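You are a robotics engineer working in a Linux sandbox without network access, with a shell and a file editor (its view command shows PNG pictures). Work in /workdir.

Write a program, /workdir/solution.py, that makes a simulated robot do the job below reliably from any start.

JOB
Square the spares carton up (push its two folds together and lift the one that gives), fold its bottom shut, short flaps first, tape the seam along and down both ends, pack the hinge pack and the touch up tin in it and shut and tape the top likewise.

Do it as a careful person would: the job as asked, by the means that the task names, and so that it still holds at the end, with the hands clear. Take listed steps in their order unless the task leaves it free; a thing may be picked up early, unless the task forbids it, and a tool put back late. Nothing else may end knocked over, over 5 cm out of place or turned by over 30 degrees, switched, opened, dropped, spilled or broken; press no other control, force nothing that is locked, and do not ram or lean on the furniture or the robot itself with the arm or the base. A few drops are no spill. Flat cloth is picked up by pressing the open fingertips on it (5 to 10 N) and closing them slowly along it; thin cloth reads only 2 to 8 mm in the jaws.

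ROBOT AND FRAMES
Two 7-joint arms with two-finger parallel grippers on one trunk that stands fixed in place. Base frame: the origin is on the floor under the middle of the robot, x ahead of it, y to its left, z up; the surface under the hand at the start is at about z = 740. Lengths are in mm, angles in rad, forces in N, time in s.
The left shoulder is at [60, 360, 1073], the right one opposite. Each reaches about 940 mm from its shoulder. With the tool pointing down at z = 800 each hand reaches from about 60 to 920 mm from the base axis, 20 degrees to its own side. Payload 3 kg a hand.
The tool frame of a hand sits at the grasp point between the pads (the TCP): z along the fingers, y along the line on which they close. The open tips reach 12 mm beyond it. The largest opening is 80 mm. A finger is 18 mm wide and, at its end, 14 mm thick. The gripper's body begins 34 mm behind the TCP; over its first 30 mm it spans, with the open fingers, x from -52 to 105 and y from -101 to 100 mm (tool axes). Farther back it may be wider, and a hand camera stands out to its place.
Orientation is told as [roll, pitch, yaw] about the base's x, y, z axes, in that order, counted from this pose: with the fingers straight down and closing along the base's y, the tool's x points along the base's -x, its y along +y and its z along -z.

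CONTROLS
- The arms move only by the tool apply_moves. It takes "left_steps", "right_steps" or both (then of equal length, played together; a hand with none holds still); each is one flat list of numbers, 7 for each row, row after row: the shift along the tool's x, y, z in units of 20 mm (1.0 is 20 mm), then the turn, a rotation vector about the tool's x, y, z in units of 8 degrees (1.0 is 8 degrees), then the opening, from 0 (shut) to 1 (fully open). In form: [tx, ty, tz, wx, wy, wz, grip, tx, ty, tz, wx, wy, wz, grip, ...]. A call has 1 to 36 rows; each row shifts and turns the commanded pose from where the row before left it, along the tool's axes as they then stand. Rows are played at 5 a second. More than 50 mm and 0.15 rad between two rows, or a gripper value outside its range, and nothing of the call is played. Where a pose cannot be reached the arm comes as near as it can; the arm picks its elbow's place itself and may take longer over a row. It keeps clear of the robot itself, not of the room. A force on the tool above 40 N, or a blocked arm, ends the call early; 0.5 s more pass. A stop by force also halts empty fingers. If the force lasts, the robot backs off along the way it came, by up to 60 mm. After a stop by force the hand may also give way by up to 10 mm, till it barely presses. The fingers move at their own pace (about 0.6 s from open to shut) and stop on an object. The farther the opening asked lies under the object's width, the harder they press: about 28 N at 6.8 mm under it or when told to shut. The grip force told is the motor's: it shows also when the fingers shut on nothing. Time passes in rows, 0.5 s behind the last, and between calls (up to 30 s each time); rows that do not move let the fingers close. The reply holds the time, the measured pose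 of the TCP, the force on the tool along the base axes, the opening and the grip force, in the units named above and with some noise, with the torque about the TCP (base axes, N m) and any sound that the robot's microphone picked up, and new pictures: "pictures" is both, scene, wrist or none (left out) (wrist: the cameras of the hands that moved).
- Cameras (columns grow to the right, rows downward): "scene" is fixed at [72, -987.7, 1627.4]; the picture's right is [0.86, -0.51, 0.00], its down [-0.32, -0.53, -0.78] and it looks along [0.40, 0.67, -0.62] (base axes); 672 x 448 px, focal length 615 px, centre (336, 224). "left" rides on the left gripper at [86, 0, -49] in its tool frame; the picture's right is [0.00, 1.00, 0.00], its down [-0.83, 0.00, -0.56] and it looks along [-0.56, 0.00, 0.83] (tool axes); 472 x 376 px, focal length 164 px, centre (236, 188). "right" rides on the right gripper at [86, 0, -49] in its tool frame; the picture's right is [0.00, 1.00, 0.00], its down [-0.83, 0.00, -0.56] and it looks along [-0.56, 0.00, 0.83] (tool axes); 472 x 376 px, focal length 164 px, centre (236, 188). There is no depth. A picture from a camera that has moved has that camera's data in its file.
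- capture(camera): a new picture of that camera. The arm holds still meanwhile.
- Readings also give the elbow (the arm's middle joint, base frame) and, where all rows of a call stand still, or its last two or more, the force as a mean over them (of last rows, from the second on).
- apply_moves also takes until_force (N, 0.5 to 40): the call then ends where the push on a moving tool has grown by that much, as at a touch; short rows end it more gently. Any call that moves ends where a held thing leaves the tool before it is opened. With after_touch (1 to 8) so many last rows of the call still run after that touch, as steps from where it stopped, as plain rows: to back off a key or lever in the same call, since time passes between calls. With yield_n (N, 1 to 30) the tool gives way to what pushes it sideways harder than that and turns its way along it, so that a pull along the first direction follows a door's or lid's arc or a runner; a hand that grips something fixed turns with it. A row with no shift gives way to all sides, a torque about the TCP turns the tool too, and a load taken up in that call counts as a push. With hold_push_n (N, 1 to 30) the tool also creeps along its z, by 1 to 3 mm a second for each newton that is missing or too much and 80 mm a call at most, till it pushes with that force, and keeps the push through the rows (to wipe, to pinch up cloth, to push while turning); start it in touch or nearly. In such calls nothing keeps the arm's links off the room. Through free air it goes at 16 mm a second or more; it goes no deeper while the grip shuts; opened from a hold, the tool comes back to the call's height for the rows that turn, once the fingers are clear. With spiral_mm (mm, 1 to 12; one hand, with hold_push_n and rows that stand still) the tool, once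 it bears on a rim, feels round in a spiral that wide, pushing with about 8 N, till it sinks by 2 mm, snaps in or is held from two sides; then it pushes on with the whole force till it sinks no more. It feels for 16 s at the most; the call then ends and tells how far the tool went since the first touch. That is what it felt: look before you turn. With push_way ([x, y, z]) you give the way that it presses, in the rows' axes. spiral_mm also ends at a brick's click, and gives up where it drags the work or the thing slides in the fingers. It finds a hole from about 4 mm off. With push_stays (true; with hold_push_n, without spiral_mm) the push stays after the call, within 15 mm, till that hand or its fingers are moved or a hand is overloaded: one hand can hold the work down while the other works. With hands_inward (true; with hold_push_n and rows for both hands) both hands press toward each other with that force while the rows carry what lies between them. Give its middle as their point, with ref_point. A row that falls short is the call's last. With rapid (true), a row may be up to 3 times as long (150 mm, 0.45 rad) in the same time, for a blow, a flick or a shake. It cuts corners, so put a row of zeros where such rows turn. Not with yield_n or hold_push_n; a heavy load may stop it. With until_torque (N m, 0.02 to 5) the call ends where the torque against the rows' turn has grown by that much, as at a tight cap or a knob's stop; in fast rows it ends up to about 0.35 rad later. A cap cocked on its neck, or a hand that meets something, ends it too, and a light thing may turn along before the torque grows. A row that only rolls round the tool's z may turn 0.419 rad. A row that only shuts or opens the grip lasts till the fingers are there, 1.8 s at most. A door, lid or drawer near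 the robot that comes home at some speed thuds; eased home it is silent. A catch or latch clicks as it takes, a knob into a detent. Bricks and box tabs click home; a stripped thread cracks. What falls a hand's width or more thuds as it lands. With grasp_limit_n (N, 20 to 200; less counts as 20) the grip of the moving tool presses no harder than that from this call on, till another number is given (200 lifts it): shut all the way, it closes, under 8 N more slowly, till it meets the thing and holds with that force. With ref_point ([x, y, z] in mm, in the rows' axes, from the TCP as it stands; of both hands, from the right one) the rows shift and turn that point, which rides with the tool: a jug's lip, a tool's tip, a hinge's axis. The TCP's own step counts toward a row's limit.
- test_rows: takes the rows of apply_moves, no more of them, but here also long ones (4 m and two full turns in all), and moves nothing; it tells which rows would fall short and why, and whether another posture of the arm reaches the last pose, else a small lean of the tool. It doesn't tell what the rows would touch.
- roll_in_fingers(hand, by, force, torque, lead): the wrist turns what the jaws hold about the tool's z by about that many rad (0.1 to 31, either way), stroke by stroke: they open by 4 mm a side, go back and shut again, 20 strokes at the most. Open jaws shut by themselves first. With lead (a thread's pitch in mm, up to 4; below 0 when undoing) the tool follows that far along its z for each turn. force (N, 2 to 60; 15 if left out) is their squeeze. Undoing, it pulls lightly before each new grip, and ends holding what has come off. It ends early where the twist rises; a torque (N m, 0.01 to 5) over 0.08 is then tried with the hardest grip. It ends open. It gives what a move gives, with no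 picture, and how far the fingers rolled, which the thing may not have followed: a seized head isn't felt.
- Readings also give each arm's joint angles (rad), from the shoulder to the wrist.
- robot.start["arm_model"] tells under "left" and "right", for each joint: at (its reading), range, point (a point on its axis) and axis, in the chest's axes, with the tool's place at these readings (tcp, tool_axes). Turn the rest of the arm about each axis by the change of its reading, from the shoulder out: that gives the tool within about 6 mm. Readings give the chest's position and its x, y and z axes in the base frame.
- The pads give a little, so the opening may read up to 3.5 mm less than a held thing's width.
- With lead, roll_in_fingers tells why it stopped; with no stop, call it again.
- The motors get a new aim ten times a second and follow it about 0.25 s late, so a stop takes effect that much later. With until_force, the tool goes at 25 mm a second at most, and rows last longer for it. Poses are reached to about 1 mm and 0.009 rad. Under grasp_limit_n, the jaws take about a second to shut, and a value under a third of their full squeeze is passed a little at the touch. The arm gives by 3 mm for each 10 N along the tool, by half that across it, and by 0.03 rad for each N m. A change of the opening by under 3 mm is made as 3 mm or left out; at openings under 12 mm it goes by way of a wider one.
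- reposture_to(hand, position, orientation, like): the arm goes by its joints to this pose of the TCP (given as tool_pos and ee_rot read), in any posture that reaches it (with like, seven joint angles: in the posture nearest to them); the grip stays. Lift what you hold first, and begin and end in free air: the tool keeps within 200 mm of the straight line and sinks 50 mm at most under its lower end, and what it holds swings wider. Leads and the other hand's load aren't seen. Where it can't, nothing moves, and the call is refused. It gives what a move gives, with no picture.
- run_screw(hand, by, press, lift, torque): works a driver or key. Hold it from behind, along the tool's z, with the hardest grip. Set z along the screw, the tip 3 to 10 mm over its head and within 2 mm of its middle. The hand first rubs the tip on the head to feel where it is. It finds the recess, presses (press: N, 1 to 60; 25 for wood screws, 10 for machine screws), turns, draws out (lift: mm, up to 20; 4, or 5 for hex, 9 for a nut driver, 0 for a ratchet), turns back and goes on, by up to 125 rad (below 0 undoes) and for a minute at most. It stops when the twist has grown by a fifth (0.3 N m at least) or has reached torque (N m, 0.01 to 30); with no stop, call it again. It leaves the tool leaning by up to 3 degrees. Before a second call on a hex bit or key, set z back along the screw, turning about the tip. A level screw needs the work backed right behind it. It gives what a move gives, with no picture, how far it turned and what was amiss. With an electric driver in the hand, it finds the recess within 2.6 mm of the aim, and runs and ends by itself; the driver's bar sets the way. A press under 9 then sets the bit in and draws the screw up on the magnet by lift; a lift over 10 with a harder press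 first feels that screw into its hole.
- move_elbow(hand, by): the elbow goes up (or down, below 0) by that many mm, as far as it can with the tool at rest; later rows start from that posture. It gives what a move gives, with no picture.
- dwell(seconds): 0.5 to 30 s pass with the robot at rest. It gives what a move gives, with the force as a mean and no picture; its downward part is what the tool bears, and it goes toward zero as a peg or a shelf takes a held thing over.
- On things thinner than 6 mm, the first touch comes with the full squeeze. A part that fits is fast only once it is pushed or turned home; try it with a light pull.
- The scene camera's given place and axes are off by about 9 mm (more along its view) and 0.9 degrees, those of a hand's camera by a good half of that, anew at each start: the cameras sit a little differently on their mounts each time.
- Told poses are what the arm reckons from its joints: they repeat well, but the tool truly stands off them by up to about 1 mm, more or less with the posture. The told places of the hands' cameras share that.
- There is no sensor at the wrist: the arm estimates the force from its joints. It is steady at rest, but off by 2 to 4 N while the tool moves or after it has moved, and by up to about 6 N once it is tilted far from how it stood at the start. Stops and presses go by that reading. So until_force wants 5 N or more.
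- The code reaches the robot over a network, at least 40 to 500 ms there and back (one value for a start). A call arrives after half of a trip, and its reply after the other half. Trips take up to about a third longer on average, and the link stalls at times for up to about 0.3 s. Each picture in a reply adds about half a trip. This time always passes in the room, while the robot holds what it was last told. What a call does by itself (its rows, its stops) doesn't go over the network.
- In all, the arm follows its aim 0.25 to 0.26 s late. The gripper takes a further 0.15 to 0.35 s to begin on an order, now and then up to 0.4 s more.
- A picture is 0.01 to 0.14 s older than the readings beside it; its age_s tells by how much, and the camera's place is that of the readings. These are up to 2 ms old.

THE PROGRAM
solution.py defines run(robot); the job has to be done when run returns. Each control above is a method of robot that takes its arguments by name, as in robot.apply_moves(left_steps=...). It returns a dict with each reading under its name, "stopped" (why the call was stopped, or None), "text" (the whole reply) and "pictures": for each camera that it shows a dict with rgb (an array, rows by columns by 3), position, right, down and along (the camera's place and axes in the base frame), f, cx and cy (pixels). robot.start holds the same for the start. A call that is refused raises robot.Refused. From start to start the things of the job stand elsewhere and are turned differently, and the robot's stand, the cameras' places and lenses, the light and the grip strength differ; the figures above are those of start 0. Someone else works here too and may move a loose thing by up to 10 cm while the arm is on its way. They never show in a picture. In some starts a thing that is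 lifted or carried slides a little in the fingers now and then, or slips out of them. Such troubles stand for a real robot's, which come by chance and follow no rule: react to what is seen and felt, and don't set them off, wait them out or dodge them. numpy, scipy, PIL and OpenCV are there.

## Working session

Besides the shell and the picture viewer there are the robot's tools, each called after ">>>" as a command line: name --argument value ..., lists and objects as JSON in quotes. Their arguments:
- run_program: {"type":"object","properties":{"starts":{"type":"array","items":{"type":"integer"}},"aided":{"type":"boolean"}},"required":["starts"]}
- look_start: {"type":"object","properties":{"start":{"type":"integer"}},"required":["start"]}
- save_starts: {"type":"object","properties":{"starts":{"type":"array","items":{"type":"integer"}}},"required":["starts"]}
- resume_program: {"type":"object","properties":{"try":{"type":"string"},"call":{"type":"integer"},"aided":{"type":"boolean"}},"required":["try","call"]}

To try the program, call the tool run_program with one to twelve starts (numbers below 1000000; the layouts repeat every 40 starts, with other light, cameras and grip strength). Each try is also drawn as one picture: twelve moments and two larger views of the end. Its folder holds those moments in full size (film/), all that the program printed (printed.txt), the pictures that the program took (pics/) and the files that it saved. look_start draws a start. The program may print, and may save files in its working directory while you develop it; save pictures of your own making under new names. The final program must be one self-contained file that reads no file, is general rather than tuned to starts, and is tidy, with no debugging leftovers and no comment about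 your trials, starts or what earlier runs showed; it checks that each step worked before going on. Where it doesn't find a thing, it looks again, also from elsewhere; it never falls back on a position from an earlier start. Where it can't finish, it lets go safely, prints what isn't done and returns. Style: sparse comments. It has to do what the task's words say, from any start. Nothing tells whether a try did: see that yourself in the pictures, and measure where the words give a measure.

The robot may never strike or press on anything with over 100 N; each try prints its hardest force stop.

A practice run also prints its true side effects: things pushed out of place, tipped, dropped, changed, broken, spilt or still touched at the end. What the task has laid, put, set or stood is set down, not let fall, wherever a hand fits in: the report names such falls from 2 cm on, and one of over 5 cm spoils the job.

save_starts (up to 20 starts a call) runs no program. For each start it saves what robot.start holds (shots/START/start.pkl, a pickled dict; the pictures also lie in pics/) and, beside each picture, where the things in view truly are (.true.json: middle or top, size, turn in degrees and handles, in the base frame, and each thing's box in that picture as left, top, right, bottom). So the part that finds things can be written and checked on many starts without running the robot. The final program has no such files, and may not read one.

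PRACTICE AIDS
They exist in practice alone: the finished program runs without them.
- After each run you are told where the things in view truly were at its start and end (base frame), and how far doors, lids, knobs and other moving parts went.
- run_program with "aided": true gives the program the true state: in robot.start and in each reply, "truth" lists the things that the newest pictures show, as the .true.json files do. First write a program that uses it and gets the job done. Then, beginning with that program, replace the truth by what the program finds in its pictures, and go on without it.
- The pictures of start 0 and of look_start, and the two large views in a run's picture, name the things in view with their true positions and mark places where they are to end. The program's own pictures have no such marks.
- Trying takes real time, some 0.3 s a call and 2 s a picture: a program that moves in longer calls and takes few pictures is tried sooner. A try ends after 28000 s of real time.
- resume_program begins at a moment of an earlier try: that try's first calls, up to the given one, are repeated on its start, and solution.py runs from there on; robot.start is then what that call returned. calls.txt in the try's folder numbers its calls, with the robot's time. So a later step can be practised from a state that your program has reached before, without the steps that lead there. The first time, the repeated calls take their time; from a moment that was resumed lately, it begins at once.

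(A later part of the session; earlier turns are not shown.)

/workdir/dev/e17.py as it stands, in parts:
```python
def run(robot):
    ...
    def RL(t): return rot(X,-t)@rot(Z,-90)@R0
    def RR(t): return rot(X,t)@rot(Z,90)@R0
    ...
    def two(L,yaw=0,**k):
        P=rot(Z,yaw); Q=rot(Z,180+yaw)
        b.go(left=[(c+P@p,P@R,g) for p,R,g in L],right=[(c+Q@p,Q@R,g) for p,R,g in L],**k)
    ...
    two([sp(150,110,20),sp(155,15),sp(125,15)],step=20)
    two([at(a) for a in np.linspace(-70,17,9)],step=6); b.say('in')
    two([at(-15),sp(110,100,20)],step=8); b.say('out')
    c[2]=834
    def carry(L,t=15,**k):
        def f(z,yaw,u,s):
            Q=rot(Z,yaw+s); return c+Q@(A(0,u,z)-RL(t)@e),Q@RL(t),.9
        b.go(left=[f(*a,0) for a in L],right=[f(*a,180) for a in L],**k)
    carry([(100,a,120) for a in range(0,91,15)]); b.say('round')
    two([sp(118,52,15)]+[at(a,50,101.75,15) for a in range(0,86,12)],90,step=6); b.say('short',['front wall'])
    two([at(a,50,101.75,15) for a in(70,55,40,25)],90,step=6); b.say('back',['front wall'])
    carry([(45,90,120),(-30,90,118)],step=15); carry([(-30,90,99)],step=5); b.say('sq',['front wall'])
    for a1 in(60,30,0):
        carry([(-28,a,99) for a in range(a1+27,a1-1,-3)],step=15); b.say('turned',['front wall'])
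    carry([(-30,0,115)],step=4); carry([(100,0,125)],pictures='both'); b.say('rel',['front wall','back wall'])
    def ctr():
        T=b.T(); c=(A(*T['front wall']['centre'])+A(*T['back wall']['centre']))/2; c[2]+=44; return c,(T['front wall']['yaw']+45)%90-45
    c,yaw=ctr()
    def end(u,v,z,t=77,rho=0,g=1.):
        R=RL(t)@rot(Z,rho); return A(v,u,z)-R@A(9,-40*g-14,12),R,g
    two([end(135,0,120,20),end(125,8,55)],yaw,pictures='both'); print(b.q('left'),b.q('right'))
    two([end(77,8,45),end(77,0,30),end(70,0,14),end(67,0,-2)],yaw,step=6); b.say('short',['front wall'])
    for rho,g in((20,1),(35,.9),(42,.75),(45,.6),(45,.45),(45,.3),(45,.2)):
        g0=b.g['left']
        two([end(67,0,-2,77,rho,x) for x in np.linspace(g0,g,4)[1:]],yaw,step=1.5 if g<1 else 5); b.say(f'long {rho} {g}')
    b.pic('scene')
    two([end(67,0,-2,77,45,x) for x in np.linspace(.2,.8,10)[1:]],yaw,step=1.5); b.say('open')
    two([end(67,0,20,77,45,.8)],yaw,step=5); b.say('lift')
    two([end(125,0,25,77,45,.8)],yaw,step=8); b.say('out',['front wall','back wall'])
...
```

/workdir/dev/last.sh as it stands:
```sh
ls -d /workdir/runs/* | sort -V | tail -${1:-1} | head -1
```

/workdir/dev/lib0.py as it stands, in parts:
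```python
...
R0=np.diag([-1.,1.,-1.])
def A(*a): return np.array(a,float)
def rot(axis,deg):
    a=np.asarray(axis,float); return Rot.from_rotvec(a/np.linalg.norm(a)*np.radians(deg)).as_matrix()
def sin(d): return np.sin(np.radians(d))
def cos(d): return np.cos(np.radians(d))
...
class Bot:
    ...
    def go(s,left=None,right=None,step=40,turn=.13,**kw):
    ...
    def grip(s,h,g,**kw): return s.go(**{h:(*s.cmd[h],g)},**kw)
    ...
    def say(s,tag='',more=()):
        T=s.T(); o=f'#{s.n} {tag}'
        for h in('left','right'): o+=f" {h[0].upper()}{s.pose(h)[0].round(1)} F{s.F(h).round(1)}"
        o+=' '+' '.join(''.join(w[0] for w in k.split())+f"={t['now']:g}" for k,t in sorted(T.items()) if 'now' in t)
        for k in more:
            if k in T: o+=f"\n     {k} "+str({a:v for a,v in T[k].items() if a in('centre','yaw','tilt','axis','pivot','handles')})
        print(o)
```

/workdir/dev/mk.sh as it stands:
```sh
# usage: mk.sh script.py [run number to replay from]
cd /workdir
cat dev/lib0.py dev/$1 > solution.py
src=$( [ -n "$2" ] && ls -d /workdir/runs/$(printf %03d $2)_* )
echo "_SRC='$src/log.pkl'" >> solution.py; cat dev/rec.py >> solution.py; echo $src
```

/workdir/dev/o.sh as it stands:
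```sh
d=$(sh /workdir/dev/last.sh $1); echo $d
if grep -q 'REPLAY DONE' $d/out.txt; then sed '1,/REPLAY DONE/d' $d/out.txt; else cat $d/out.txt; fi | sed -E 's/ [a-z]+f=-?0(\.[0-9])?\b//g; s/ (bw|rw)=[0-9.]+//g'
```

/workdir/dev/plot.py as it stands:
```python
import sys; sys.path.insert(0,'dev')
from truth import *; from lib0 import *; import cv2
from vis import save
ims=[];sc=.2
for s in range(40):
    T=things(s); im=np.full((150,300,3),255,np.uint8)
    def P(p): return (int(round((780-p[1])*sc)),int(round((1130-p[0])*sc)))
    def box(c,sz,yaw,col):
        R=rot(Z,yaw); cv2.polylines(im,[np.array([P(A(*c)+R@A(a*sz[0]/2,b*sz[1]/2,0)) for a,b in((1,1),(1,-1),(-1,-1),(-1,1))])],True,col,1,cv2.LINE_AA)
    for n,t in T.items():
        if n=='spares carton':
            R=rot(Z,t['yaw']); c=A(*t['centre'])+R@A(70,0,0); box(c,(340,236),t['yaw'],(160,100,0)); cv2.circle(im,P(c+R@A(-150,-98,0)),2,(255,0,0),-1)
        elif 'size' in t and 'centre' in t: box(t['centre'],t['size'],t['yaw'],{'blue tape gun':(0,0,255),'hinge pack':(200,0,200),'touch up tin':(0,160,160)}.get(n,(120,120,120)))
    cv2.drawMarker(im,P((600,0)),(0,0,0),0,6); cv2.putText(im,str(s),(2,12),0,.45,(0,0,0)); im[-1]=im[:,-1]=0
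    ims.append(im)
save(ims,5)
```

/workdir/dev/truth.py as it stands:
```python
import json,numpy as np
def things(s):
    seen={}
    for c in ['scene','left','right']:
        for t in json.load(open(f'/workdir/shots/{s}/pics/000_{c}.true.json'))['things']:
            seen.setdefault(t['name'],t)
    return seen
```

```bash
cd /workdir
python3 - <<'E'
s=open('dev/e17.py').read()
a=s.index("    carry([(100,a,120)"); z=s.index("    def ctr")
s=s[:a]+'''    def fl(a,z,g): return c+rot(Z,a)@A(101.75,0,z),rot(Z,a)@RL(0),g
    b.go(right=(A(560,-330,1050),RR(0)))
    b.go(left=[fl(0,110,.6),fl(0,54,.6)],step=20); b.grip('left',0,grasp_limit_n=20); b.say('grip',['front wall'])
    for a1 in(30,60,90):
        b.go(left=[fl(a,57,0) for a in range(a1-27,a1+1,3)],step=15); b.say('turned',['front wall']); print(b.last['left_ft_torque'],b.last['left_gripper_width'])
    b.go(left=fl(90,54,.5)); b.go(left=fl(90,120,.5),pictures='both'); b.say('rel',['front wall','back wall'])
'''+s[z:]
s=s.replace("    two([end(135,0,120,20),end(125,8,55)]",'''    def flat(u,z,t=85): return A(0,u,z)-RL(t)@A(0,0,12),RL(t),.3
    two([flat(150,117,20),flat(130,55,20),flat(120,52)],yaw)
    two([flat(100,52),flat(80,42),flat(66,27),flat(64,13,88),flat(64,9,88)],yaw,step=6); b.say('prefold',['front wall'])
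    two([flat(64,27),flat(66,57)],yaw,step=8); b.say('prefold',['front wall'])
    two([end(125,8,55)]''')
open('dev/e18.py','w').write(s)
E
sh dev/mk.sh e18.py
```

```text
(no output)
```

>>> resume_program --try "030_start36" --call 172 --aided true

```text
start 36: the program ran to its end; ended at 406 s after 12 calls; force stops 0; side effects: none; picture: runs/033_start36/film.png
truly, at the start (base frame, mm): spares carton middle [650.0, 40.0, 742.0], turned -90.0 degrees; hinge pack middle [604.0, 305.0, 760.0], turned -20.0 degrees; spares carton inside top [608.0, 40.0, 813.0], turned -90.0 degrees; touch up tin middle [780.0, 295.0, 769.0], turned -169.0 degrees; spares carton back bottom flap middle [566.0, -100.0, 751.0], turned to 0.0 degrees (shut 90.0, open 0.0); spares carton back wall middle [650.0, -100.0, 751.0], turned to 178.0 degrees (shut 90.0, open 0.0); thumb screw middle [535.0, 610.0, 758.0], turned -90.0 degrees; spares carton front bottom flap middle [566.0, 40.0, 742.0], turned to 0.0 degrees (shut 90.0, open 0.0); spares carton back top flap middle [734.0, -100.0, 751.0], turned to 0.0 degrees (shut 90.0, open 0.0); spares carton left bottom flap middle [570.0, 70.0, 748.0], turned to 0.0 degrees (shut 90.0, open 0.0); spares carton left wall middle [650.0, 70.0, 748.0], turned to 2.0 degrees (shut 90.0, open 0.0); blue tape gun middle [659.0, -346.0, 769.0], turned 10.0 degrees; fault current switch middle [635.0, 640.0, 778.0], turned -90.0 degrees; spares carton front top flap middle [734.0, 40.0, 742.0], turned to 0.0 degrees (shut 90.0, open 0.0); spares carton left top flap middle [730.0, 70.0, 748.0], turned to 0.0 degrees (shut 90.0, open 0.0); circuit breaker middle [635.0, 575.0, 778.0], turned -90.0 degrees
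truly, at the end (base frame, mm): spares carton middle [674.0, -16.0, 790.0], turned -90.0 degrees; hinge pack middle [602.0, -57.0, 767.0], turned 0.0 degrees; touch up tin middle [601.0, 26.0, 776.0], turned -81.0 degrees; spares carton right top flap middle [602.0, -117.0, 870.0], turned to 0.3 degrees (shut 90.0, open 0.0); spares carton left top flap middle [602.0, 86.0, 870.0], turned to 0.2 degrees (shut 90.0, open 0.0); spares carton right wall middle [601.0, -118.0, 790.0], turned to 89.9 degrees (shut 90.0, open 0.0); spares carton front top flap middle [679.0, -16.0, 873.0], turned to -7.8 degrees (shut 90.0, open 0.0); spares carton back top flap middle [525.0, -15.0, 873.0], turned to -8.4 degrees (shut 90.0, open 0.0); spares carton right bottom flap middle [602.0, -82.0, 745.0], turned to 89.7 degrees (shut 90.0, open 0.0); spares carton left bottom flap middle [602.0, 50.0, 745.0], turned to 89.7 degrees (shut 90.0, open 0.0); spares carton back wall middle [530.0, -15.0, 790.0], turned to 90.1 degrees (shut 90.0, open 0.0); spares carton front bottom flap middle [638.0, -16.0, 742.0], turned to 90.0 degrees (shut 90.0, open 0.0); spares carton back bottom flap middle [566.0, -16.0, 742.0], turned to 90.0 degrees (shut 90.0, open 0.0); blue tape gun middle [657.0, -347.0, 769.0], turned 10.0 degrees; spares carton leaflet middle [989.0, -40.0, 873.0], turned -90.0 degrees; circuit breaker middle [635.0, 525.0, 778.0], turned -90.0 degrees
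truly, parts that move: spares carton back bottom flap turns from 90 (shut) to 0 (open) degrees: 0 at the start, 0 to 90.1 on the way, 90 at the end; spares carton back wall turns from 90 (shut) to 0 (open) degrees: 178 at the start, 90.1 to 178 on the way, 90.1 at the end; spares carton front bottom flap turns from 90 (shut) to 0 (open) degrees: 0 at the start, 0 to 90.1 on the way, 90 at the end; spares carton back top flap turns from 90 (shut) to 0 (open) degrees: 0 at the start, -63.9 to 16.2 on the way, -8.4 at the end; spares carton left bottom flap turns from 90 (shut) to 0 (open) degrees: 0 at the start, 0 to 89.7 on the way, 89.7 at the end; spares carton left wall turns from 90 (shut) to 0 (open) degrees: 2 at the start, 2 to 89.9 on the way, 89.9 at the end; spares carton front top flap turns from 90 (shut) to 0 (open) degrees: 0 at the start, -62.7 to 16.2 on the way, -7.8 at the end; spares carton left top flap turns from 90 (shut) to 0 (open) degrees: 0 at the start, -0.7 to 0.2 on the way, 0.2 at the end
CRASH
```

```bash
cd /workdir; sh dev/o.sh | sed -E 's/ (bbf|fbf|lbf|rbf|lw)=[0-9.]+//g'
```

```text
/workdir/runs/033_start36
#2 in L[600.2  55.8 891.3] F[-1.3  2.6 -2.5] R[601.5 -91.5 891.4] F[ 0.3 -3.4  0.4] btf=16.2 ftf=16.2
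#3 out L[600.5 104.7 946.9] F[-1.5 -0.7 -3.3] R[ 601.3 -140.6  946.8] F[ 1.1  0.4 -1.6] btf=-8.2 ftf=-7.7
#6 grip L[702.1 -18.2 888.4] F[-1.8 -0.7  0.6] R[ 559.5 -329.9 1050. ] F[-0.6  0.4 -1.1] btf=-8.3 ftf=-7.7
     front wall {'centre': [601.0, -90.0, 790.0], 'yaw': 180.0, 'tilt': 90}
#7 turned L[689.3  32.8 891. ] F[-0.8 -0.7 -4. ] R[ 559.6 -330.  1049.9] F[-0.6  0.2 -1.6] btf=-8.3 ftf=-7.8
     front wall {'centre': [638.0, -80.0, 791.0], 'yaw': -150.0, 'tilt': 90}
[0.08, -0.2, -0.09] 3.4
#8 turned L[651.3  70.2 891.1] F[-1.9 -1.1 -3.6] R[ 559.5 -329.9 1049.9] F[-0.7  0.3 -1.5] btf=-8.3 ftf=-7.8
     front wall {'centre': [664.0, -53.0, 791.0], 'yaw': -120.0, 'tilt': 90}
[0.1, -0.23, -0.14] 3.4
#9 turned L[601.2  84.5 891.7] F[ 0.4 -0.8 -3.8] R[ 559.6 -329.9 1049.9] F[-0.5  0.2 -1.6] btf=-8.3 ftf=-7.8
     front wall {'centre': [674.0, -16.0, 791.0], 'yaw': -90.0, 'tilt': 90}
[0.05, -0.02, -0.14] 3.4
#11 rel L[600.7  83.7 954.5] F[-0.3  0.6 -3. ] R[ 559.7 -329.9 1049.9] F[-0.7  0.  -1.2] btf=-8.4 ftf=-7.8
     front wall {'centre': [674.0, -16.0, 790.0], 'yaw': -90.0, 'tilt': 90}
     back wall {'centre': [530.0, -15.0, 790.0], 'axis': [0.0, 0.0, -1.0], 'pivot': [532.0, -115.0, 790.0]}
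Traceback (most recent call last):
  File "solution.py", line 159, in run
    try: _run(_Rec(robot,_SRC))
         ~~~~^^^^^^^^^^^^^^^^^^
  File "solution.py", line 105, in run
    two([flat(100,52),flat(80,42),flat(66,27),flat(64,13,88),flat(64,9,88)],yaw,step=6); b.say('prefold',['front wall'])
    ~~~^^^^^^^^^^^^^^^^^^^^^^^^^^^^^^^^^^^^^^^^^^^^^^^^^^^^^^^^^^^^^^^^^^^^^^^^^^^^^^^^
  File "solution.py", line 81, in two
    b.go(left=[(c+P@p,P@R,g) for p,R,g in L],right=[(c+Q@p,Q@R,g) for p,R,g in L],**k)
    ~~~~^^^^^^^^^^^^^^^^^^^^^^^^^^^^^^^^^^^^^^^^^^^^^^^^^^^^^^^^^^^^^^^^^^^^^^^^^^^^^^
  File "solution.py", line 41, in go
    assert low>737,f'{h} would hit the table {low} {p}'
           ^^^^^^^
AssertionError: left would hit the table 736.8583595911186 [602.    60.49 843.42]
```

```bash
cd /workdir
python3 - <<'E'
s=open('dev/e18.py').read()
a=s.index("    two([flat(100,52)"); z=s.index("    two([end(125,8,55)]")
s=s[:a]+'''    def pre(u,z): return A(0,u,z)-RL(77)@A(9,0,12),RL(77),.6
    two([pre(120,42)]+[pre(101.75-r*sin(a)+2*cos(a),r*cos(a)+2*sin(a)) for a,r in((-8,42),(10,42),(30,42),(50,40),(70,38),(90,36))],yaw,step=6); b.say('prefold',['front wall'])
    two([pre(66,20),pre(72,50)],yaw,step=8); b.say('prefold',['front wall'])
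'''+s[z:]
open('dev/e18.py','w').write(s)
E
sh dev/mk.sh e18.py 33; tail -1 runs/033_start36/calls.txt
```

```text
/workdir/runs/033_start36
184 405.8 s apply_moves
```

>>> resume_program --try "033_start36" --call 184 --aided true

```text
start 36: the program ran to its end; ended at 451 s after 18 calls; force stops 1, the hardest at 50 N; side effects: spares carton left top is still touched; picture: runs/034_start36/film.png
truly, at the start (base frame, mm): spares carton middle [650.0, 40.0, 742.0], turned -90.0 degrees; hinge pack middle [604.0, 305.0, 760.0], turned -20.0 degrees; spares carton inside top [608.0, 40.0, 813.0], turned -90.0 degrees; touch up tin middle [780.0, 295.0, 769.0], turned -169.0 degrees; spares carton back bottom flap middle [566.0, -100.0, 751.0], turned to 0.0 degrees (shut 90.0, open 0.0); spares carton back wall middle [650.0, -100.0, 751.0], turned to 178.0 degrees (shut 90.0, open 0.0); thumb screw middle [535.0, 610.0, 758.0], turned -90.0 degrees; spares carton front bottom flap middle [566.0, 40.0, 742.0], turned to 0.0 degrees (shut 90.0, open 0.0); spares carton back top flap middle [734.0, -100.0, 751.0], turned to 0.0 degrees (shut 90.0, open 0.0); spares carton left bottom flap middle [570.0, 70.0, 748.0], turned to 0.0 degrees (shut 90.0, open 0.0); spares carton left wall middle [650.0, 70.0, 748.0], turned to 2.0 degrees (shut 90.0, open 0.0); blue tape gun middle [659.0, -346.0, 769.0], turned 10.0 degrees; fault current switch middle [635.0, 640.0, 778.0], turned -90.0 degrees; spares carton front top flap middle [734.0, 40.0, 742.0], turned to 0.0 degrees (shut 90.0, open 0.0); spares carton left top flap middle [730.0, 70.0, 748.0], turned to 0.0 degrees (shut 90.0, open 0.0); circuit breaker middle [635.0, 575.0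, 778.0], turned -90.0 degrees
truly, at the end (base frame, mm): spares carton middle [689.0, -4.0, 790.0], turned -97.0 degrees; spares carton right top flap middle [609.0, -69.0, 856.0], turned to 52.0 degrees (shut 90.0, open 0.0); spares carton left top flap middle [627.0, 76.0, 854.0], turned to 56.8 degrees (shut 90.0, open 0.0); spares carton back top flap middle [549.0, 13.0, 874.0], turned to 3.3 degrees (shut 90.0, open 0.0); spares carton right wall middle [605.0, -96.0, 790.0], turned to 89.9 degrees (shut 90.0, open 0.0); spares carton front top flap middle [687.0, -4.0, 874.0], turned to 4.4 degrees (shut 90.0, open 0.0); spares carton left wall middle [631.0, 106.0, 790.0], turned to 89.9 degrees (shut 90.0, open 0.0); spares carton back wall middle [547.0, 14.0, 790.0], turned to 90.1 degrees (shut 90.0, open 0.0); blue tape gun middle [657.0, -347.0, 769.0], turned 10.0 degrees; spares carton leaflet middle [989.0, -40.0, 873.0], turned -90.0 degrees
truly, parts that move: spares carton back bottom flap turns from 90 (shut) to 0 (open) degrees: 0 at the start, 0 to 90.1 on the way, 90 at the end; spares carton back wall turns from 90 (shut) to 0 (open) degrees: 178 at the start, 90.1 to 178 on the way, 90.1 at the end; spares carton front bottom flap turns from 90 (shut) to 0 (open) degrees: 0 at the start, 0 to 90.1 on the way, 90 at the end; spares carton back top flap turns from 90 (shut) to 0 (open) degrees: 0 at the start, -63.9 to 69.4 on the way, 3.3 at the end; spares carton left bottom flap turns from 90 (shut) to 0 (open) degrees: 0 at the start, 0 to 89.7 on the way, 89.7 at the end; spares carton left wall turns from 90 (shut) to 0 (open) degrees: 2 at the start, 2 to 89.9 on the way, 89.9 at the end; spares carton front top flap turns from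 90 (shut) to 0 (open) degrees: 0 at the start, -62.7 to 70.7 on the way, 4.4 at the end; spares carton left top flap turns from 90 (shut) to 0 (open) degrees: 0 at the start, -0.7 to 93.9 on the way, 56.8 at the end
CRASH
```

```bash
cd /workdir; sh dev/o.sh | sed -E 's/ (bbf|fbf|lbf|rbf|lw)=[0-9.]+//g'
```

```text
/workdir/runs/034_start36
#13 prefold L[601.9  59.7 849.6] F[-1.7  1.2 -0.2] R[602.9 -89.5 850. ] F[ 2.4 -0.6  4.8] btf=-8.4 ftf=-7.8 ltf=85.9 rtf=86
     front wall {'centre': [674.0, -16.0, 790.0], 'yaw': -90.0, 'tilt': 90}
#14 prefold L[602.1  66.1 895.8] F[-1.7  0.4 -5.9] R[601.8 -96.9 895.6] F[0.  0.3 0.5] btf=-8.4 ftf=-7.8 ltf=42.2 rtf=42.1
     front wall {'centre': [674.0, -16.0, 790.0], 'yaw': -90.0, 'tilt': 90}
[-0.63  0.9   0.87  1.88  1.    0.88 -2.35] [-0.23  0.41  0.3   2.3   1.47  1.24 -2.68]
#16 short L[656.   62.  844.4] F[-1.3  0.9 -0.3] R[548.4 -91.4 844.2] F[-1.  -0.6  5.1] btf=-14.7 ftf=-13.3 ltf=93.8 rtf=93.6
     front wall {'centre': [674.0, -17.0, 790.0], 'yaw': -91.0, 'tilt': 90}
#17 long 20 1 L[649.5  57.4 861.1] F[-2.   2.1 -3.8] R[555.5 -87.9 861.9] F[-0.9 -1.2  4. ] btf=-8 ftf=-9.3 ltf=93.9 rtf=92.8
#18 long 35 0.9 L[639.2  55.2 872. ] F[ 2.5  0.4 -0.2] R[565.7 -85.8 872.2] F[-2.2 -0.5  8.8] btf=13.4 ftf=12.5 ltf=90.9 rtf=90.5
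#19 long 42 0.75 L[630.9  55.3 872.9] F[3.8 0.1 2.9] R[574.  -85.3 873.5] F[-6.  -2.  12.7] btf=27.2 ftf=27.2 ltf=89.4 rtf=89.4
#20 long 45 0.6 L[624.   56.  870.1] F[4.4 0.2 3.7] R[580.2 -85.  871.1] F[-6.9 -0.8 14.1] btf=37.9 ftf=38.9 ltf=89.3 rtf=88.9
#21 long 45 0.45 L[620.6  56.7 866.5] F[ 6.8 -0.5  6.4] R[584.2 -85.8 866.4] F[-8.7 -1.  13.9] btf=49.7 ftf=49.4 ltf=89.1 rtf=88.8
#22 long 45 0.3 L[616.7  57.8 862.3] F[ 5.1 -0.4  4.8] R[588.4 -86.7 863.1] F[-7.3 -1.6 14.8] btf=61.4 ftf=63.1 ltf=88.9 rtf=88.7
#23 long 45 0.2 L[614.4  58.7 859.7] F[ 6.6 -1.2  5.8] R[590.4 -87.1 860.5] F[-7.9  0.  13.6] btf=69.4 ftf=70.7 ltf=88.6 rtf=88.3
#25 open L[627.9  56.  875.5] F[-4.8  3.5  3.3] R[578.2 -83.6 876.1] F[2.3 0.6 9.4] btf=26.3 ftf=25.9 ltf=90.1 rtf=88.8
#26 lift L[628.4  54.9 894.1] F[-1.9  0.5 -6.1] R[576.4 -85.4 894.8] F[0.  0.2 0. ] btf=7.1 ftf=7.1 ltf=66.6 rtf=66.6
#27 out L[628.  112.9 898.8] F[-1.1  0.3 -5.9] R[ 576.2 -143.1  899.2] F[ 0.2 -2.2  0.7] btf=5.4 ftf=5.5 ltf=59.3 rtf=59.3
     front wall {'centre': [676.0, -11.0, 790.0], 'yaw': -87.0, 'tilt': 90}
     back wall {'centre': [532.0, -18.0, 790.0], 'axis': [0.0, 0.0, -1.0], 'pivot': [539.0, -118.0, 790.0]}
#29 crease L[615.7  62.5 900.3] F[-2.5  2.  -4.4] R[588.9 -93.2 900.1] F[-0.2 -1.4  1. ] btf=4.9 ftf=4.4 ltf=56.2 rtf=55.2
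     front wall {'centre': [689.0, -5.0, 790.0], 'yaw': -97.0, 'tilt': 90}
  [30] stopped in row 5 (left hand): the force on the tool passed its limit at 50 N (the readings are from after the stop); the commanded pose is now the measured one
Traceback (most recent call last):
  File "solution.py", line 160, in run
    try: _run(_Rec(robot,_SRC))
         ~~~~^^^^^^^^^^^^^^^^^^
  File "solution.py", line 121, in run
    two([lng(72,v,z,rho)],yaw,step=5); b.say('crease',['front wall'])
    ~~~^^^^^^^^^^^^^^^^^^^^^^^^^^^^^^
  File "solution.py", line 81, in two
    b.go(left=[(c+P@p,P@R,g) for p,R,g in L],right=[(c+Q@p,Q@R,g) for p,R,g in L],**k)
    ~~~~^^^^^^^^^^^^^^^^^^^^^^^^^^^^^^^^^^^^^^^^^^^^^^^^^^^^^^^^^^^^^^^^^^^^^^^^^^^^^^
  File "solution.py", line 56, in go
    assert 'passed its limit' not in s.last['text']
           ^^^^^^^^^^^^^^^^^^^^^^^^^^^^^^^^^^^^^^^^
AssertionError
```

```bash
cd /workdir
cat > dev/e19.py <<'E'
def run(robot):
    b=Bot(robot)
    def RL(t): return rot(X,-t)@rot(Z,-90)@R0
    c=A(600.5,-16,838); Q=rot(Z,180)
    def two(L,M=None,**k):
        b.go(left=[(c+p,R,g) for p,R,g in L],right=[(c+Q@p,Q@R,g) for p,R,g in M or L],**k)
    def sp(v,z,t=20,s=9): return A(0,v,z)-RL(t)@A(s,0,12),RL(t),.8
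    def out(a): return sp(71.75+50*sin(a)-2*cos(a),50*cos(a)+2*sin(a),15)
    def at(a,r=52): return sp(71.75-r*sin(a)+2*cos(a),r*cos(a)+2*sin(a),65,-9 if a<65 else 9)
    two([sp(100,110),sp(58,100),sp(58,45)],step=20)
    for l,r in((15,25),(35,45),(52,72)):
        two([out(l*k) for k in(.3,.6,.8,1)],[out(r*k) for k in(.3,.6,.8,1)],step=6); b.say('out')
        two([out(l*k) for k in(.6,0)],[out(r*k) for k in(.6,0)],step=8); b.say('   rel')
    two([sp(80,100),sp(150,90,30),sp(150,30,50),at(-50)],step=20)
    a0=-50
    for a1 in(30,48,58,68,78,88):
        two([at(a) for a in np.linspace(a0,a1,6)],step=8); b.say(f'in{a1}')
        a0=-5
        two([at(a) for a in np.linspace(a1,a0,6)],step=8); b.say(f'   rel')
    two([sp(130,110,20)],pictures='both'); b.say('up',['front wall'])
E
sh dev/mk.sh e19.py
```

```text
(no output)
```

>>> resume_program --try "029_start36" --call 135 --aided true

```text
start 36: the program ran to its end; ended at 318 s after 9 calls; force stops 1, the hardest at 46 N; side effects: spares carton is still touched; spares carton back is still touched; spares carton back top is still touched; picture: runs/035_start36/film.png
truly, at the start (base frame, mm): spares carton middle [650.0, 40.0, 742.0], turned -90.0 degrees; hinge pack middle [604.0, 305.0, 760.0], turned -20.0 degrees; spares carton inside top [608.0, 40.0, 813.0], turned -90.0 degrees; touch up tin middle [780.0, 295.0, 769.0], turned -169.0 degrees; spares carton back bottom flap middle [566.0, -100.0, 751.0], turned to 0.0 degrees (shut 90.0, open 0.0); spares carton back wall middle [650.0, -100.0, 751.0], turned to 178.0 degrees (shut 90.0, open 0.0); thumb screw middle [535.0, 610.0, 758.0], turned -90.0 degrees; spares carton front bottom flap middle [566.0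, 40.0, 742.0], turned to 0.0 degrees (shut 90.0, open 0.0); spares carton back top flap middle [734.0, -100.0, 751.0], turned to 0.0 degrees (shut 90.0, open 0.0); spares carton left bottom flap middle [570.0, 70.0, 748.0], turned to 0.0 degrees (shut 90.0, open 0.0); spares carton left wall middle [650.0, 70.0, 748.0], turned to 2.0 degrees (shut 90.0, open 0.0); blue tape gun middle [659.0, -346.0, 769.0], turned 10.0 degrees; fault current switch middle [635.0, 640.0, 778.0], turned -90.0 degrees; spares carton front top flap middle [734.0, 40.0, 742.0], turned to 0.0 degrees (shut 90.0, open 0.0); spares carton left top flap middle [730.0, 70.0, 748.0], turned to 0.0 degrees (shut 90.0, open 0.0); circuit breaker middle [635.0, 575.0, 778.0], turned -90.0 degrees
truly, at the end (base frame, mm): spares carton middle [607.0, -89.0, 835.0], turned 180.0 degrees; hinge pack middle [604.0, 305.0, 760.0], turned -20.0 degrees; spares carton inside top [608.0, -17.0, 793.0], turned 180.0 degrees; touch up tin middle [780.0, 295.0, 769.0], turned -169.0 degrees; spares carton front top flap middle [607.0, -103.0, 916.0], turned to -24.4 degrees (shut 90.0, open 0.0); spares carton back top flap middle [607.0, 65.0, 918.0], turned to -15.9 degrees (shut 90.0, open 0.0); spares carton back wall middle [608.0, 55.0, 835.0], turned to 90.1 degrees (shut 90.0, open 0.0); spares carton front bottom flap middle [608.0, -53.0, 787.0], turned to 90.1 degrees (shut 90.0, open 0.0); spares carton back bottom flap middle [608.0, 19.0, 787.0], turned to 90.1 degrees (shut 90.0, open 0.0); spares carton left top flap middle [709.0, -17.0, 916.0], turned to -0.1 degrees (shut 90.0, open 0.0); spares carton right top flap middle [505.0, -17.0, 915.0], turned to 0.3 degrees (shut 90.0,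 open 0.0); spares carton right wall middle [505.0, -17.0, 835.0], turned to 89.9 degrees (shut 90.0, open 0.0); spares carton right bottom flap middle [541.0, -17.0, 791.0], turned to 89.8 degrees (shut 90.0, open 0.0); spares carton left bottom flap middle [674.0, -17.0, 791.0], turned to 89.8 degrees (shut 90.0, open 0.0); blue tape gun middle [657.0, -347.0, 769.0], turned 10.0 degrees; spares carton leaflet middle [989.0, -40.0, 873.0], turned -90.0 degrees
truly, parts that move: spares carton back bottom flap turns from 90 (shut) to 0 (open) degrees: 0 at the start, 0 to 90.2 on the way, 90.1 at the end; spares carton back wall turns from 90 (shut) to 0 (open) degrees: 178 at the start, 90.1 to 178 on the way, 90.1 at the end; spares carton front bottom flap turns from 90 (shut) to 0 (open) degrees: 0 at the start, 0 to 90.2 on the way, 90.1 at the end; spares carton back top flap turns from 90 (shut) to 0 (open) degrees: 0 at the start, -49.1 to 0 on the way, -15.9 at the end; spares carton left bottom flap turns from 90 (shut) to 0 (open) degrees: 0 at the start, 0 to 89.9 on the way, 89.8 at the end; spares carton left wall turns from 90 (shut) to 0 (open) degrees: 2 at the start, 2 to 89.9 on the way, 89.9 at the end; spares carton front top flap turns from 90 (shut) to 0 (open) degrees: 0 at the start, -68.8 to 0.7 on the way, -24.4 at the end; spares carton left top flap turns from 90 (shut) to 0 (open) degrees: 0 at the start, -0.1 to 0 on the way, -0.1 at the end
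CRASH
```

```bash
cd /workdir; cat $(sh dev/last.sh)/out.txt | sed -E 's/ (bbf|fbf|lbf|rbf|lw|bw|rw|ltf|rtf)=-?[0-9.]+//g'
```

```text
#2 out L[599.5  58.7 901.8] F[-0.7 -8.7 -1. ] R[600.3 -98.8 899.5] F[-0.4  6.4 -0.4] btf=-16 ftf=-16.4
#3    rel L[600.8  48.5 902.5] F[-1.7 -1.8 -1.8] R[600.8 -80.6 901.4] F[-1.2  0.6  0.1] btf=-5.9 ftf=-4.2
#4 out L[600.2  75.9 896.9] F[-0.1 -6.4  4.1] R[ 600.9 -114.9  891.2] F[-1.1  4.9  4. ] btf=-33.3 ftf=-40.3
#5    rel L[599.7  48.8 902.7] F[-0.7  0.6 -1.8] R[600.6 -81.1 901.5] F[-0.3 -1.1 -0.6] btf=-13.4 ftf=-17.2
#6 out L[600.4  87.7 887.2] F[-0.5 -5.9  4. ] R[ 600.6 -128.9  871.7] F[-1.   1.1  4.2] btf=-49.1 ftf=-68.8
#7    rel L[600.5  49.2 902.5] F[-1.1  1.1 -1.7] R[600.9 -80.7 901.7] F[ 0.5  0.2 -0.4] btf=-22.1 ftf=-32.9
  [9] stopped in row 11 (left hand): the force on the tool passed its limit at 46 N (the readings are from after the stop); the commanded pose is now the measured one
Traceback (most recent call last):
  File "solution.py", line 130, in run
    try: _run(_Rec(robot,_SRC))
         ~~~~^^^^^^^^^^^^^^^^^^
  File "solution.py", line 90, in run
    two([at(a) for a in np.linspace(a0,a1,6)],step=8); b.say(f'in{a1}')
    ~~~^^^^^^^^^^^^^^^^^^^^^^^^^^^^^^^^^^^^^^^^^^^^^^
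  File "solution.py", line 79, in two
    b.go(left=[(c+p,R,g) for p,R,g in L],right=[(c+Q@p,Q@R,g) for p,R,g in M or L],**k)
    ~~~~^^^^^^^^^^^^^^^^^^^^^^^^^^^^^^^^^^^^^^^^^^^^^^^^^^^^^^^^^^^^^^^^^^^^^^^^^^^^^^^
  File "solution.py", line 56, in go
    assert 'passed its limit' not in s.last['text']
           ^^^^^^^^^^^^^^^^^^^^^^^^^^^^^^^^^^^^^^^^
AssertionError
```

View /workdir/runs/035_start36/film.png

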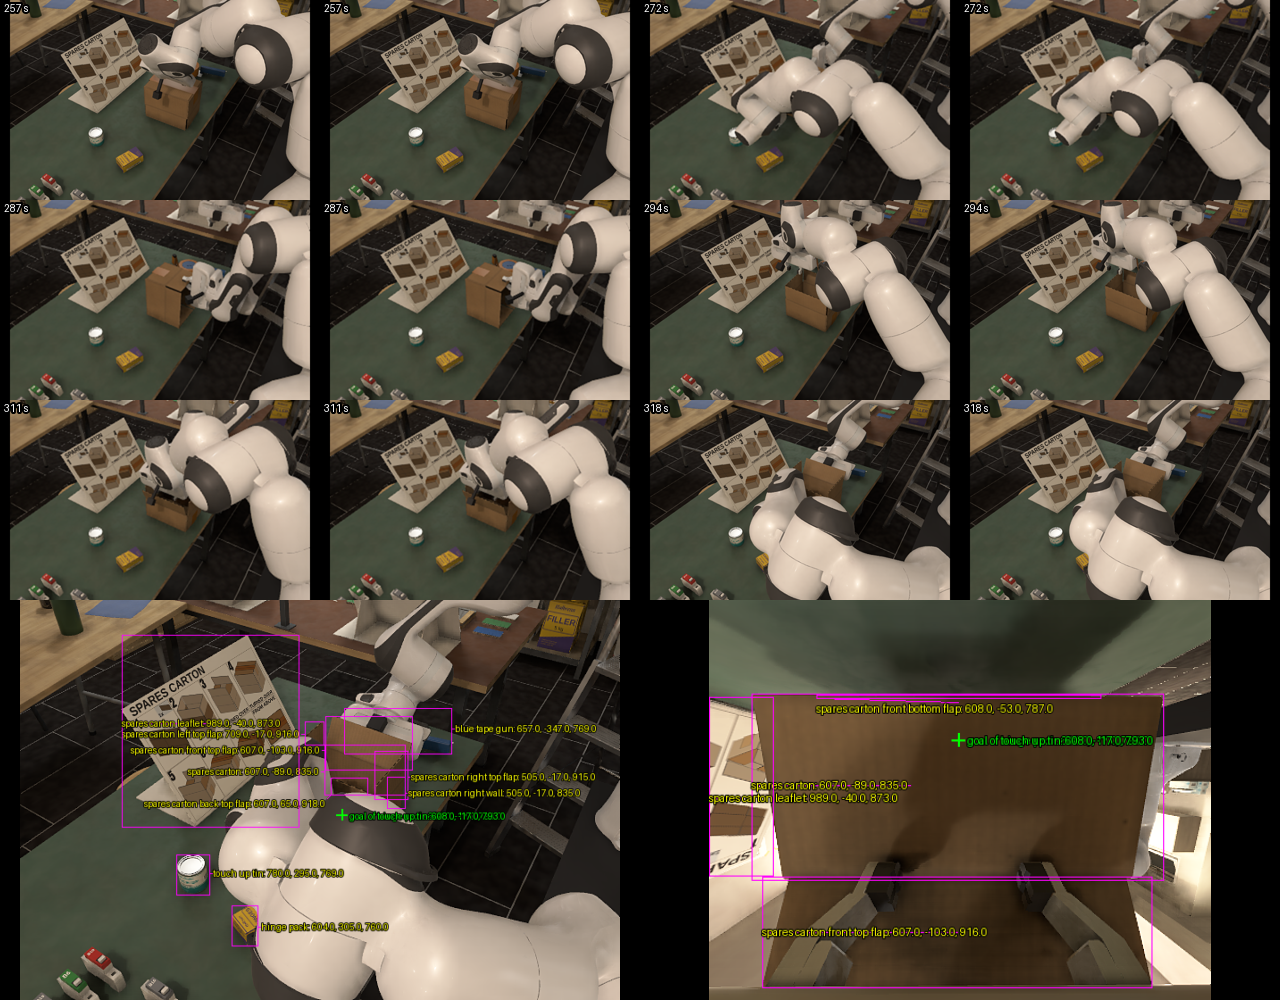

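```bash
cd /workdir; cat > dev/log.py <<'E'
import pickle,glob,sys
def load(n):
    d=sorted(glob.glob(f'/workdir/runs/{int(n):03d}_*'))[0]; L=[]
    with open(d+'/log.pkl','rb') as f:
        while True:
            try: L.append(pickle.load(f))
            except EOFError: break
    return L
E
python3 -c "
import sys; sys.path.insert(0,'dev')
from log import *
L=load(35)
for n,r,kw in L[7:]:
    print(n,r['stopped'],[ (k,r[k]) for k in r if 'tool_pos' in k or 'wrist_force' in k or 'ee_rot' in k],[(t['name'],t['centre']) for t in r['truth'] if t['name']=='spares carton'])
"
```

```text
apply_moves None [('left_tool_pos', [600.5, 49.2, 902.5]), ('left_ee_rot', [0.0, -0.258, -1.569]), ('left_wrist_force', [-1.1, 1.1, -1.7]), ('right_tool_pos', [600.9, -80.7, 901.7]), ('right_ee_rot', [-0.004, -0.257, 1.571]), ('right_wrist_force', [0.5, 0.2, -0.4])] [('spares carton', [600.0, -88.0, 790.0])]
apply_moves None [('left_tool_pos', [600.3, 112.0, 868.0]), ('left_ee_rot', [0.006, -1.131, -1.576]), ('left_wrist_force', [-1.7, 1.1, -5.8]), ('right_tool_pos', [600.7, -144.0, 866.9]), ('right_ee_rot', [-0.005, -1.136, 1.572]), ('right_wrist_force', [0.2, -0.5, 0.1])] [('spares carton', [600.0, -88.0, 790.0])]
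apply_moves stopped in row 11 (left hand): the force on the tool passed its limit at 46 N (the readings are from after the stop); the commanded pose is now the measured one [('left_tool_pos', [607.8, 70.7, 880.5]), ('left_ee_rot', [0.012, -1.121, -1.584]), ('left_wrist_force', [-1.9, 3.0, -6.7]), ('right_tool_pos', [606.7, -105.5, 880.5]), ('right_ee_rot', [-0.004, -1.122, 1.571]), ('right_wrist_force', [0.3, -4.0, -1.8])] [('spares carton', [607.0, -89.0, 835.0])]
```

```bash
cd /workdir
cat > dev/e20.py <<'E'
def run(robot):
    b=Bot(robot)
    def RL(t): return rot(X,-t)@rot(Z,-90)@R0
    c=A(600.5,-16,838); Q=rot(Z,180)
    def two(L,M=None,**k):
        b.go(left=[(c+p,R,g) for p,R,g in L],right=[(c+Q@p,Q@R,g) for p,R,g in M or L],**k)
    def sp(v,z,t=20,s=-9): return A(0,v,z)-RL(t)@A(s,0,12),RL(t),.8
    def at(a,r=50): return sp(71.75-r*sin(a)+2*cos(a),r*cos(a)+2*sin(a),65,-9 if a<25 else 9)
    two([sp(70,100),sp(125,100,5),sp(125,52,5)],step=20)
    two([sp(90,50,5),sp(70,48,10),sp(58,48,20)],step=6); b.say('in',['front wall'])
    two([sp(90,50,20)],step=6); b.say('   rel')
    two([at(-18)])
    for a1 in(48,58,68,78,88):
        two([at(a) for a in np.linspace(-15,a1,6)],step=8); b.say(f'in{a1}')
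        two([at(a) for a in np.linspace(a1,-15,6)],step=8); b.say(f'   rel')
    two([sp(130,110,20)],pictures='both'); b.say('up',['front wall'])
E
sh dev/mk.sh e20.py
```

```text
(no output)
```

>>> resume_program --try "035_start36" --call 142 --aided true

```text
start 36: the program ran to its end; ended at 357 s after 15 calls; force stops 0; side effects: none; picture: runs/036_start36/film.png
truly, at the start (base frame, mm): spares carton middle [650.0, 40.0, 742.0], turned -90.0 degrees; hinge pack middle [604.0, 305.0, 760.0], turned -20.0 degrees; spares carton inside top [608.0, 40.0, 813.0], turned -90.0 degrees; touch up tin middle [780.0, 295.0, 769.0], turned -169.0 degrees; spares carton back bottom flap middle [566.0, -100.0, 751.0], turned to 0.0 degrees (shut 90.0, open 0.0); spares carton back wall middle [650.0, -100.0, 751.0], turned to 178.0 degrees (shut 90.0, open 0.0); thumb screw middle [535.0, 610.0, 758.0], turned -90.0 degrees; spares carton front bottom flap middle [566.0, 40.0, 742.0], turned to 0.0 degrees (shut 90.0, open 0.0); spares carton back top flap middle [734.0, -100.0, 751.0], turned to 0.0 degrees (shut 90.0, open 0.0); spares carton left bottom flap middle [570.0, 70.0, 748.0], turned to 0.0 degrees (shut 90.0, open 0.0); spares carton left wall middle [650.0, 70.0, 748.0], turned to 2.0 degrees (shut 90.0, open 0.0); blue tape gun middle [659.0, -346.0, 769.0], turned 10.0 degrees; fault current switch middle [635.0, 640.0, 778.0], turned -90.0 degrees; spares carton front top flap middle [734.0, 40.0, 742.0], turned to 0.0 degrees (shut 90.0, open 0.0); spares carton left top flap middle [730.0, 70.0, 748.0], turned to 0.0 degrees (shut 90.0, open 0.0); circuit breaker middle [635.0, 575.0, 778.0], turned -90.0 degrees
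truly, at the end (base frame, mm): spares carton middle [601.0, -90.0, 790.0], turned -180.0 degrees; hinge pack middle [604.0, 305.0, 760.0], turned -20.0 degrees; touch up tin middle [780.0, 295.0, 769.0], turned -169.0 degrees; spares carton front top flap middle [601.0, -66.0, 864.0], turned to 42.5 degrees (shut 90.0, open 0.0); spares carton back top flap middle [601.0, 30.0, 864.0], turned to 42.4 degrees (shut 90.0, open 0.0); spares carton back wall middle [601.0, 54.0, 790.0], turned to 90.1 degrees (shut 90.0, open 0.0); spares carton right top flap middle [498.0, -18.0, 870.0], turned to -1.3 degrees (shut 90.0, open 0.0); spares carton left top flap middle [703.0, -18.0, 870.0], turned to -0.7 degrees (shut 90.0, open 0.0); spares carton right wall middle [499.0, -18.0, 790.0], turned to 89.9 degrees (shut 90.0, open 0.0); blue tape gun middle [657.0, -347.0, 769.0], turned 10.0 degrees; spares carton leaflet middle [989.0, -40.0, 873.0], turned -90.0 degrees; circuit breaker middle [635.0, 525.0, 778.0], turned -90.0 degrees
truly, parts that move: spares carton back bottom flap turns from 90 (shut) to 0 (open) degrees: 0 at the start, 0 to 90.2 on the way, 90.1 at the end; spares carton back wall turns from 90 (shut) to 0 (open) degrees: 178 at the start, 90.1 to 178 on the way, 90.1 at the end; spares carton front bottom flap turns from 90 (shut) to 0 (open) degrees: 0 at the start, 0 to 90.2 on the way, 90.1 at the end; spares carton back top flap turns from 90 (shut) to 0 (open) degrees: 0 at the start, -49.1 to 85.1 on the way, 42.4 at the end; spares carton left bottom flap turns from 90 (shut) to 0 (open) degrees: 0 at the start, 0 to 89.9 on the way, 89.7 at the end; spares carton left wall turns from 90 (shut) to 0 (open) degrees: 2 at the start,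 2 to 89.9 on the way, 89.9 at the end; spares carton front top flap turns from 90 (shut) to 0 (open) degrees: 0 at the start, -68.8 to 85.2 on the way, 42.5 at the end; spares carton left top flap turns from 90 (shut) to 0 (open) degrees: 0 at the start, -0.7 to 0 on the way, -0.7 at the end
```

```bash
cd /workdir; cat $(sh dev/last.sh)/out.txt | sed -E 's/ (bbf|fbf|lbf|rbf|lw|bw|rw|ltf|rtf)=-?[0-9.]+//g'
```

```text
#2 in L[600.2  54.2 895.4] F[-0.9  3.8 -1.5] R[600.3 -87.1 896.2] F[ 0.1 -2.9  0.3] btf=19.3 ftf=15.3
     front wall {'centre': [600.0, -86.0, 790.0], 'yaw': -180.0, 'tilt': 90}
#3    rel L[600.5  85.7 897. ] F[-1.4  0.  -3. ] R[ 599.9 -118.2  896.6] F[ 0.   0.2 -0.8] btf=3.2 ftf=1.1
#5 in48 L[601.2  29.4 886.6] F[-1.   7.2 -2.4] R[600.7 -61.6 887.5] F[-0.6 -5.9  3. ] btf=25.2 ftf=56.8
#6    rel L[599.7  84.6 883. ] F[-2.3  0.4 -4.9] R[ 600.1 -117.4  883.5] F[ 1.9 -0.1  0.1] btf=3.6 ftf=21.2
#7 in58 L[600.9  21.4 882.4] F[-0.8  3.1  2.4] R[601.  -56.  881.6] F[-2.4 -4.4  2.3] btf=50.7 ftf=58
#8    rel L[600.2  84.3 883. ] F[-2.9 -0.6 -4.5] R[ 600.2 -117.9  883.7] F[-0.7 -1.1  0.3] btf=23.3 ftf=23.5
#9 in68 L[601.1  17.4 874.5] F[-2.2  4.3  1. ] R[600.7 -51.4 873.7] F[-0.8 -5.9  3.7] btf=61.6 ftf=67.4
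#10    rel L[599.8  84.5 883.5] F[-1.5 -0.6 -5.2] R[ 599.7 -117.4  883. ] F[ 0.1 -0.7  0.3] btf=29.2 ftf=31.9
#11 in78 L[600.   13.8 865.6] F[-0.5  2.4  2.1] R[600.1 -47.  865.8] F[-0.4 -2.2  6. ] btf=74.5 ftf=75.8
#12    rel L[600.4  84.7 883.2] F[-1.8 -1.1 -5.9] R[ 600.2 -117.6  883.3] F[ 0.6 -0.7  0.6] btf=36.5 ftf=37.3
#13 in88 L[600.   12.  856.9] F[-2.2  0.7  2.4] R[600.5 -44.  857.4] F[-1.1 -0.9  4.3] btf=85.1 ftf=85.2
#14    rel L[600.5  84.5 882.4] F[-1.4 -0.6 -3.2] R[ 599.9 -117.7  883.6] F[-0.4  0.9  1.5] btf=42.4 ftf=42.5
#15 up L[600.5 126.1 956.3] F[-1.2 -0.5 -2.1] R[ 600.6 -159.3  956.4] F[-0.5  0.1  0.1] btf=42.4 ftf=42.5
     front wall {'centre': [601.0, -90.0, 790.0], 'yaw': -180.0, 'tilt': 90}
```

```bash
cd /workdir
sed -i 's/sc=.2$/sc=.2/' dev/plot.py; python3 dev/plot.py
```

```text
(no output)
```

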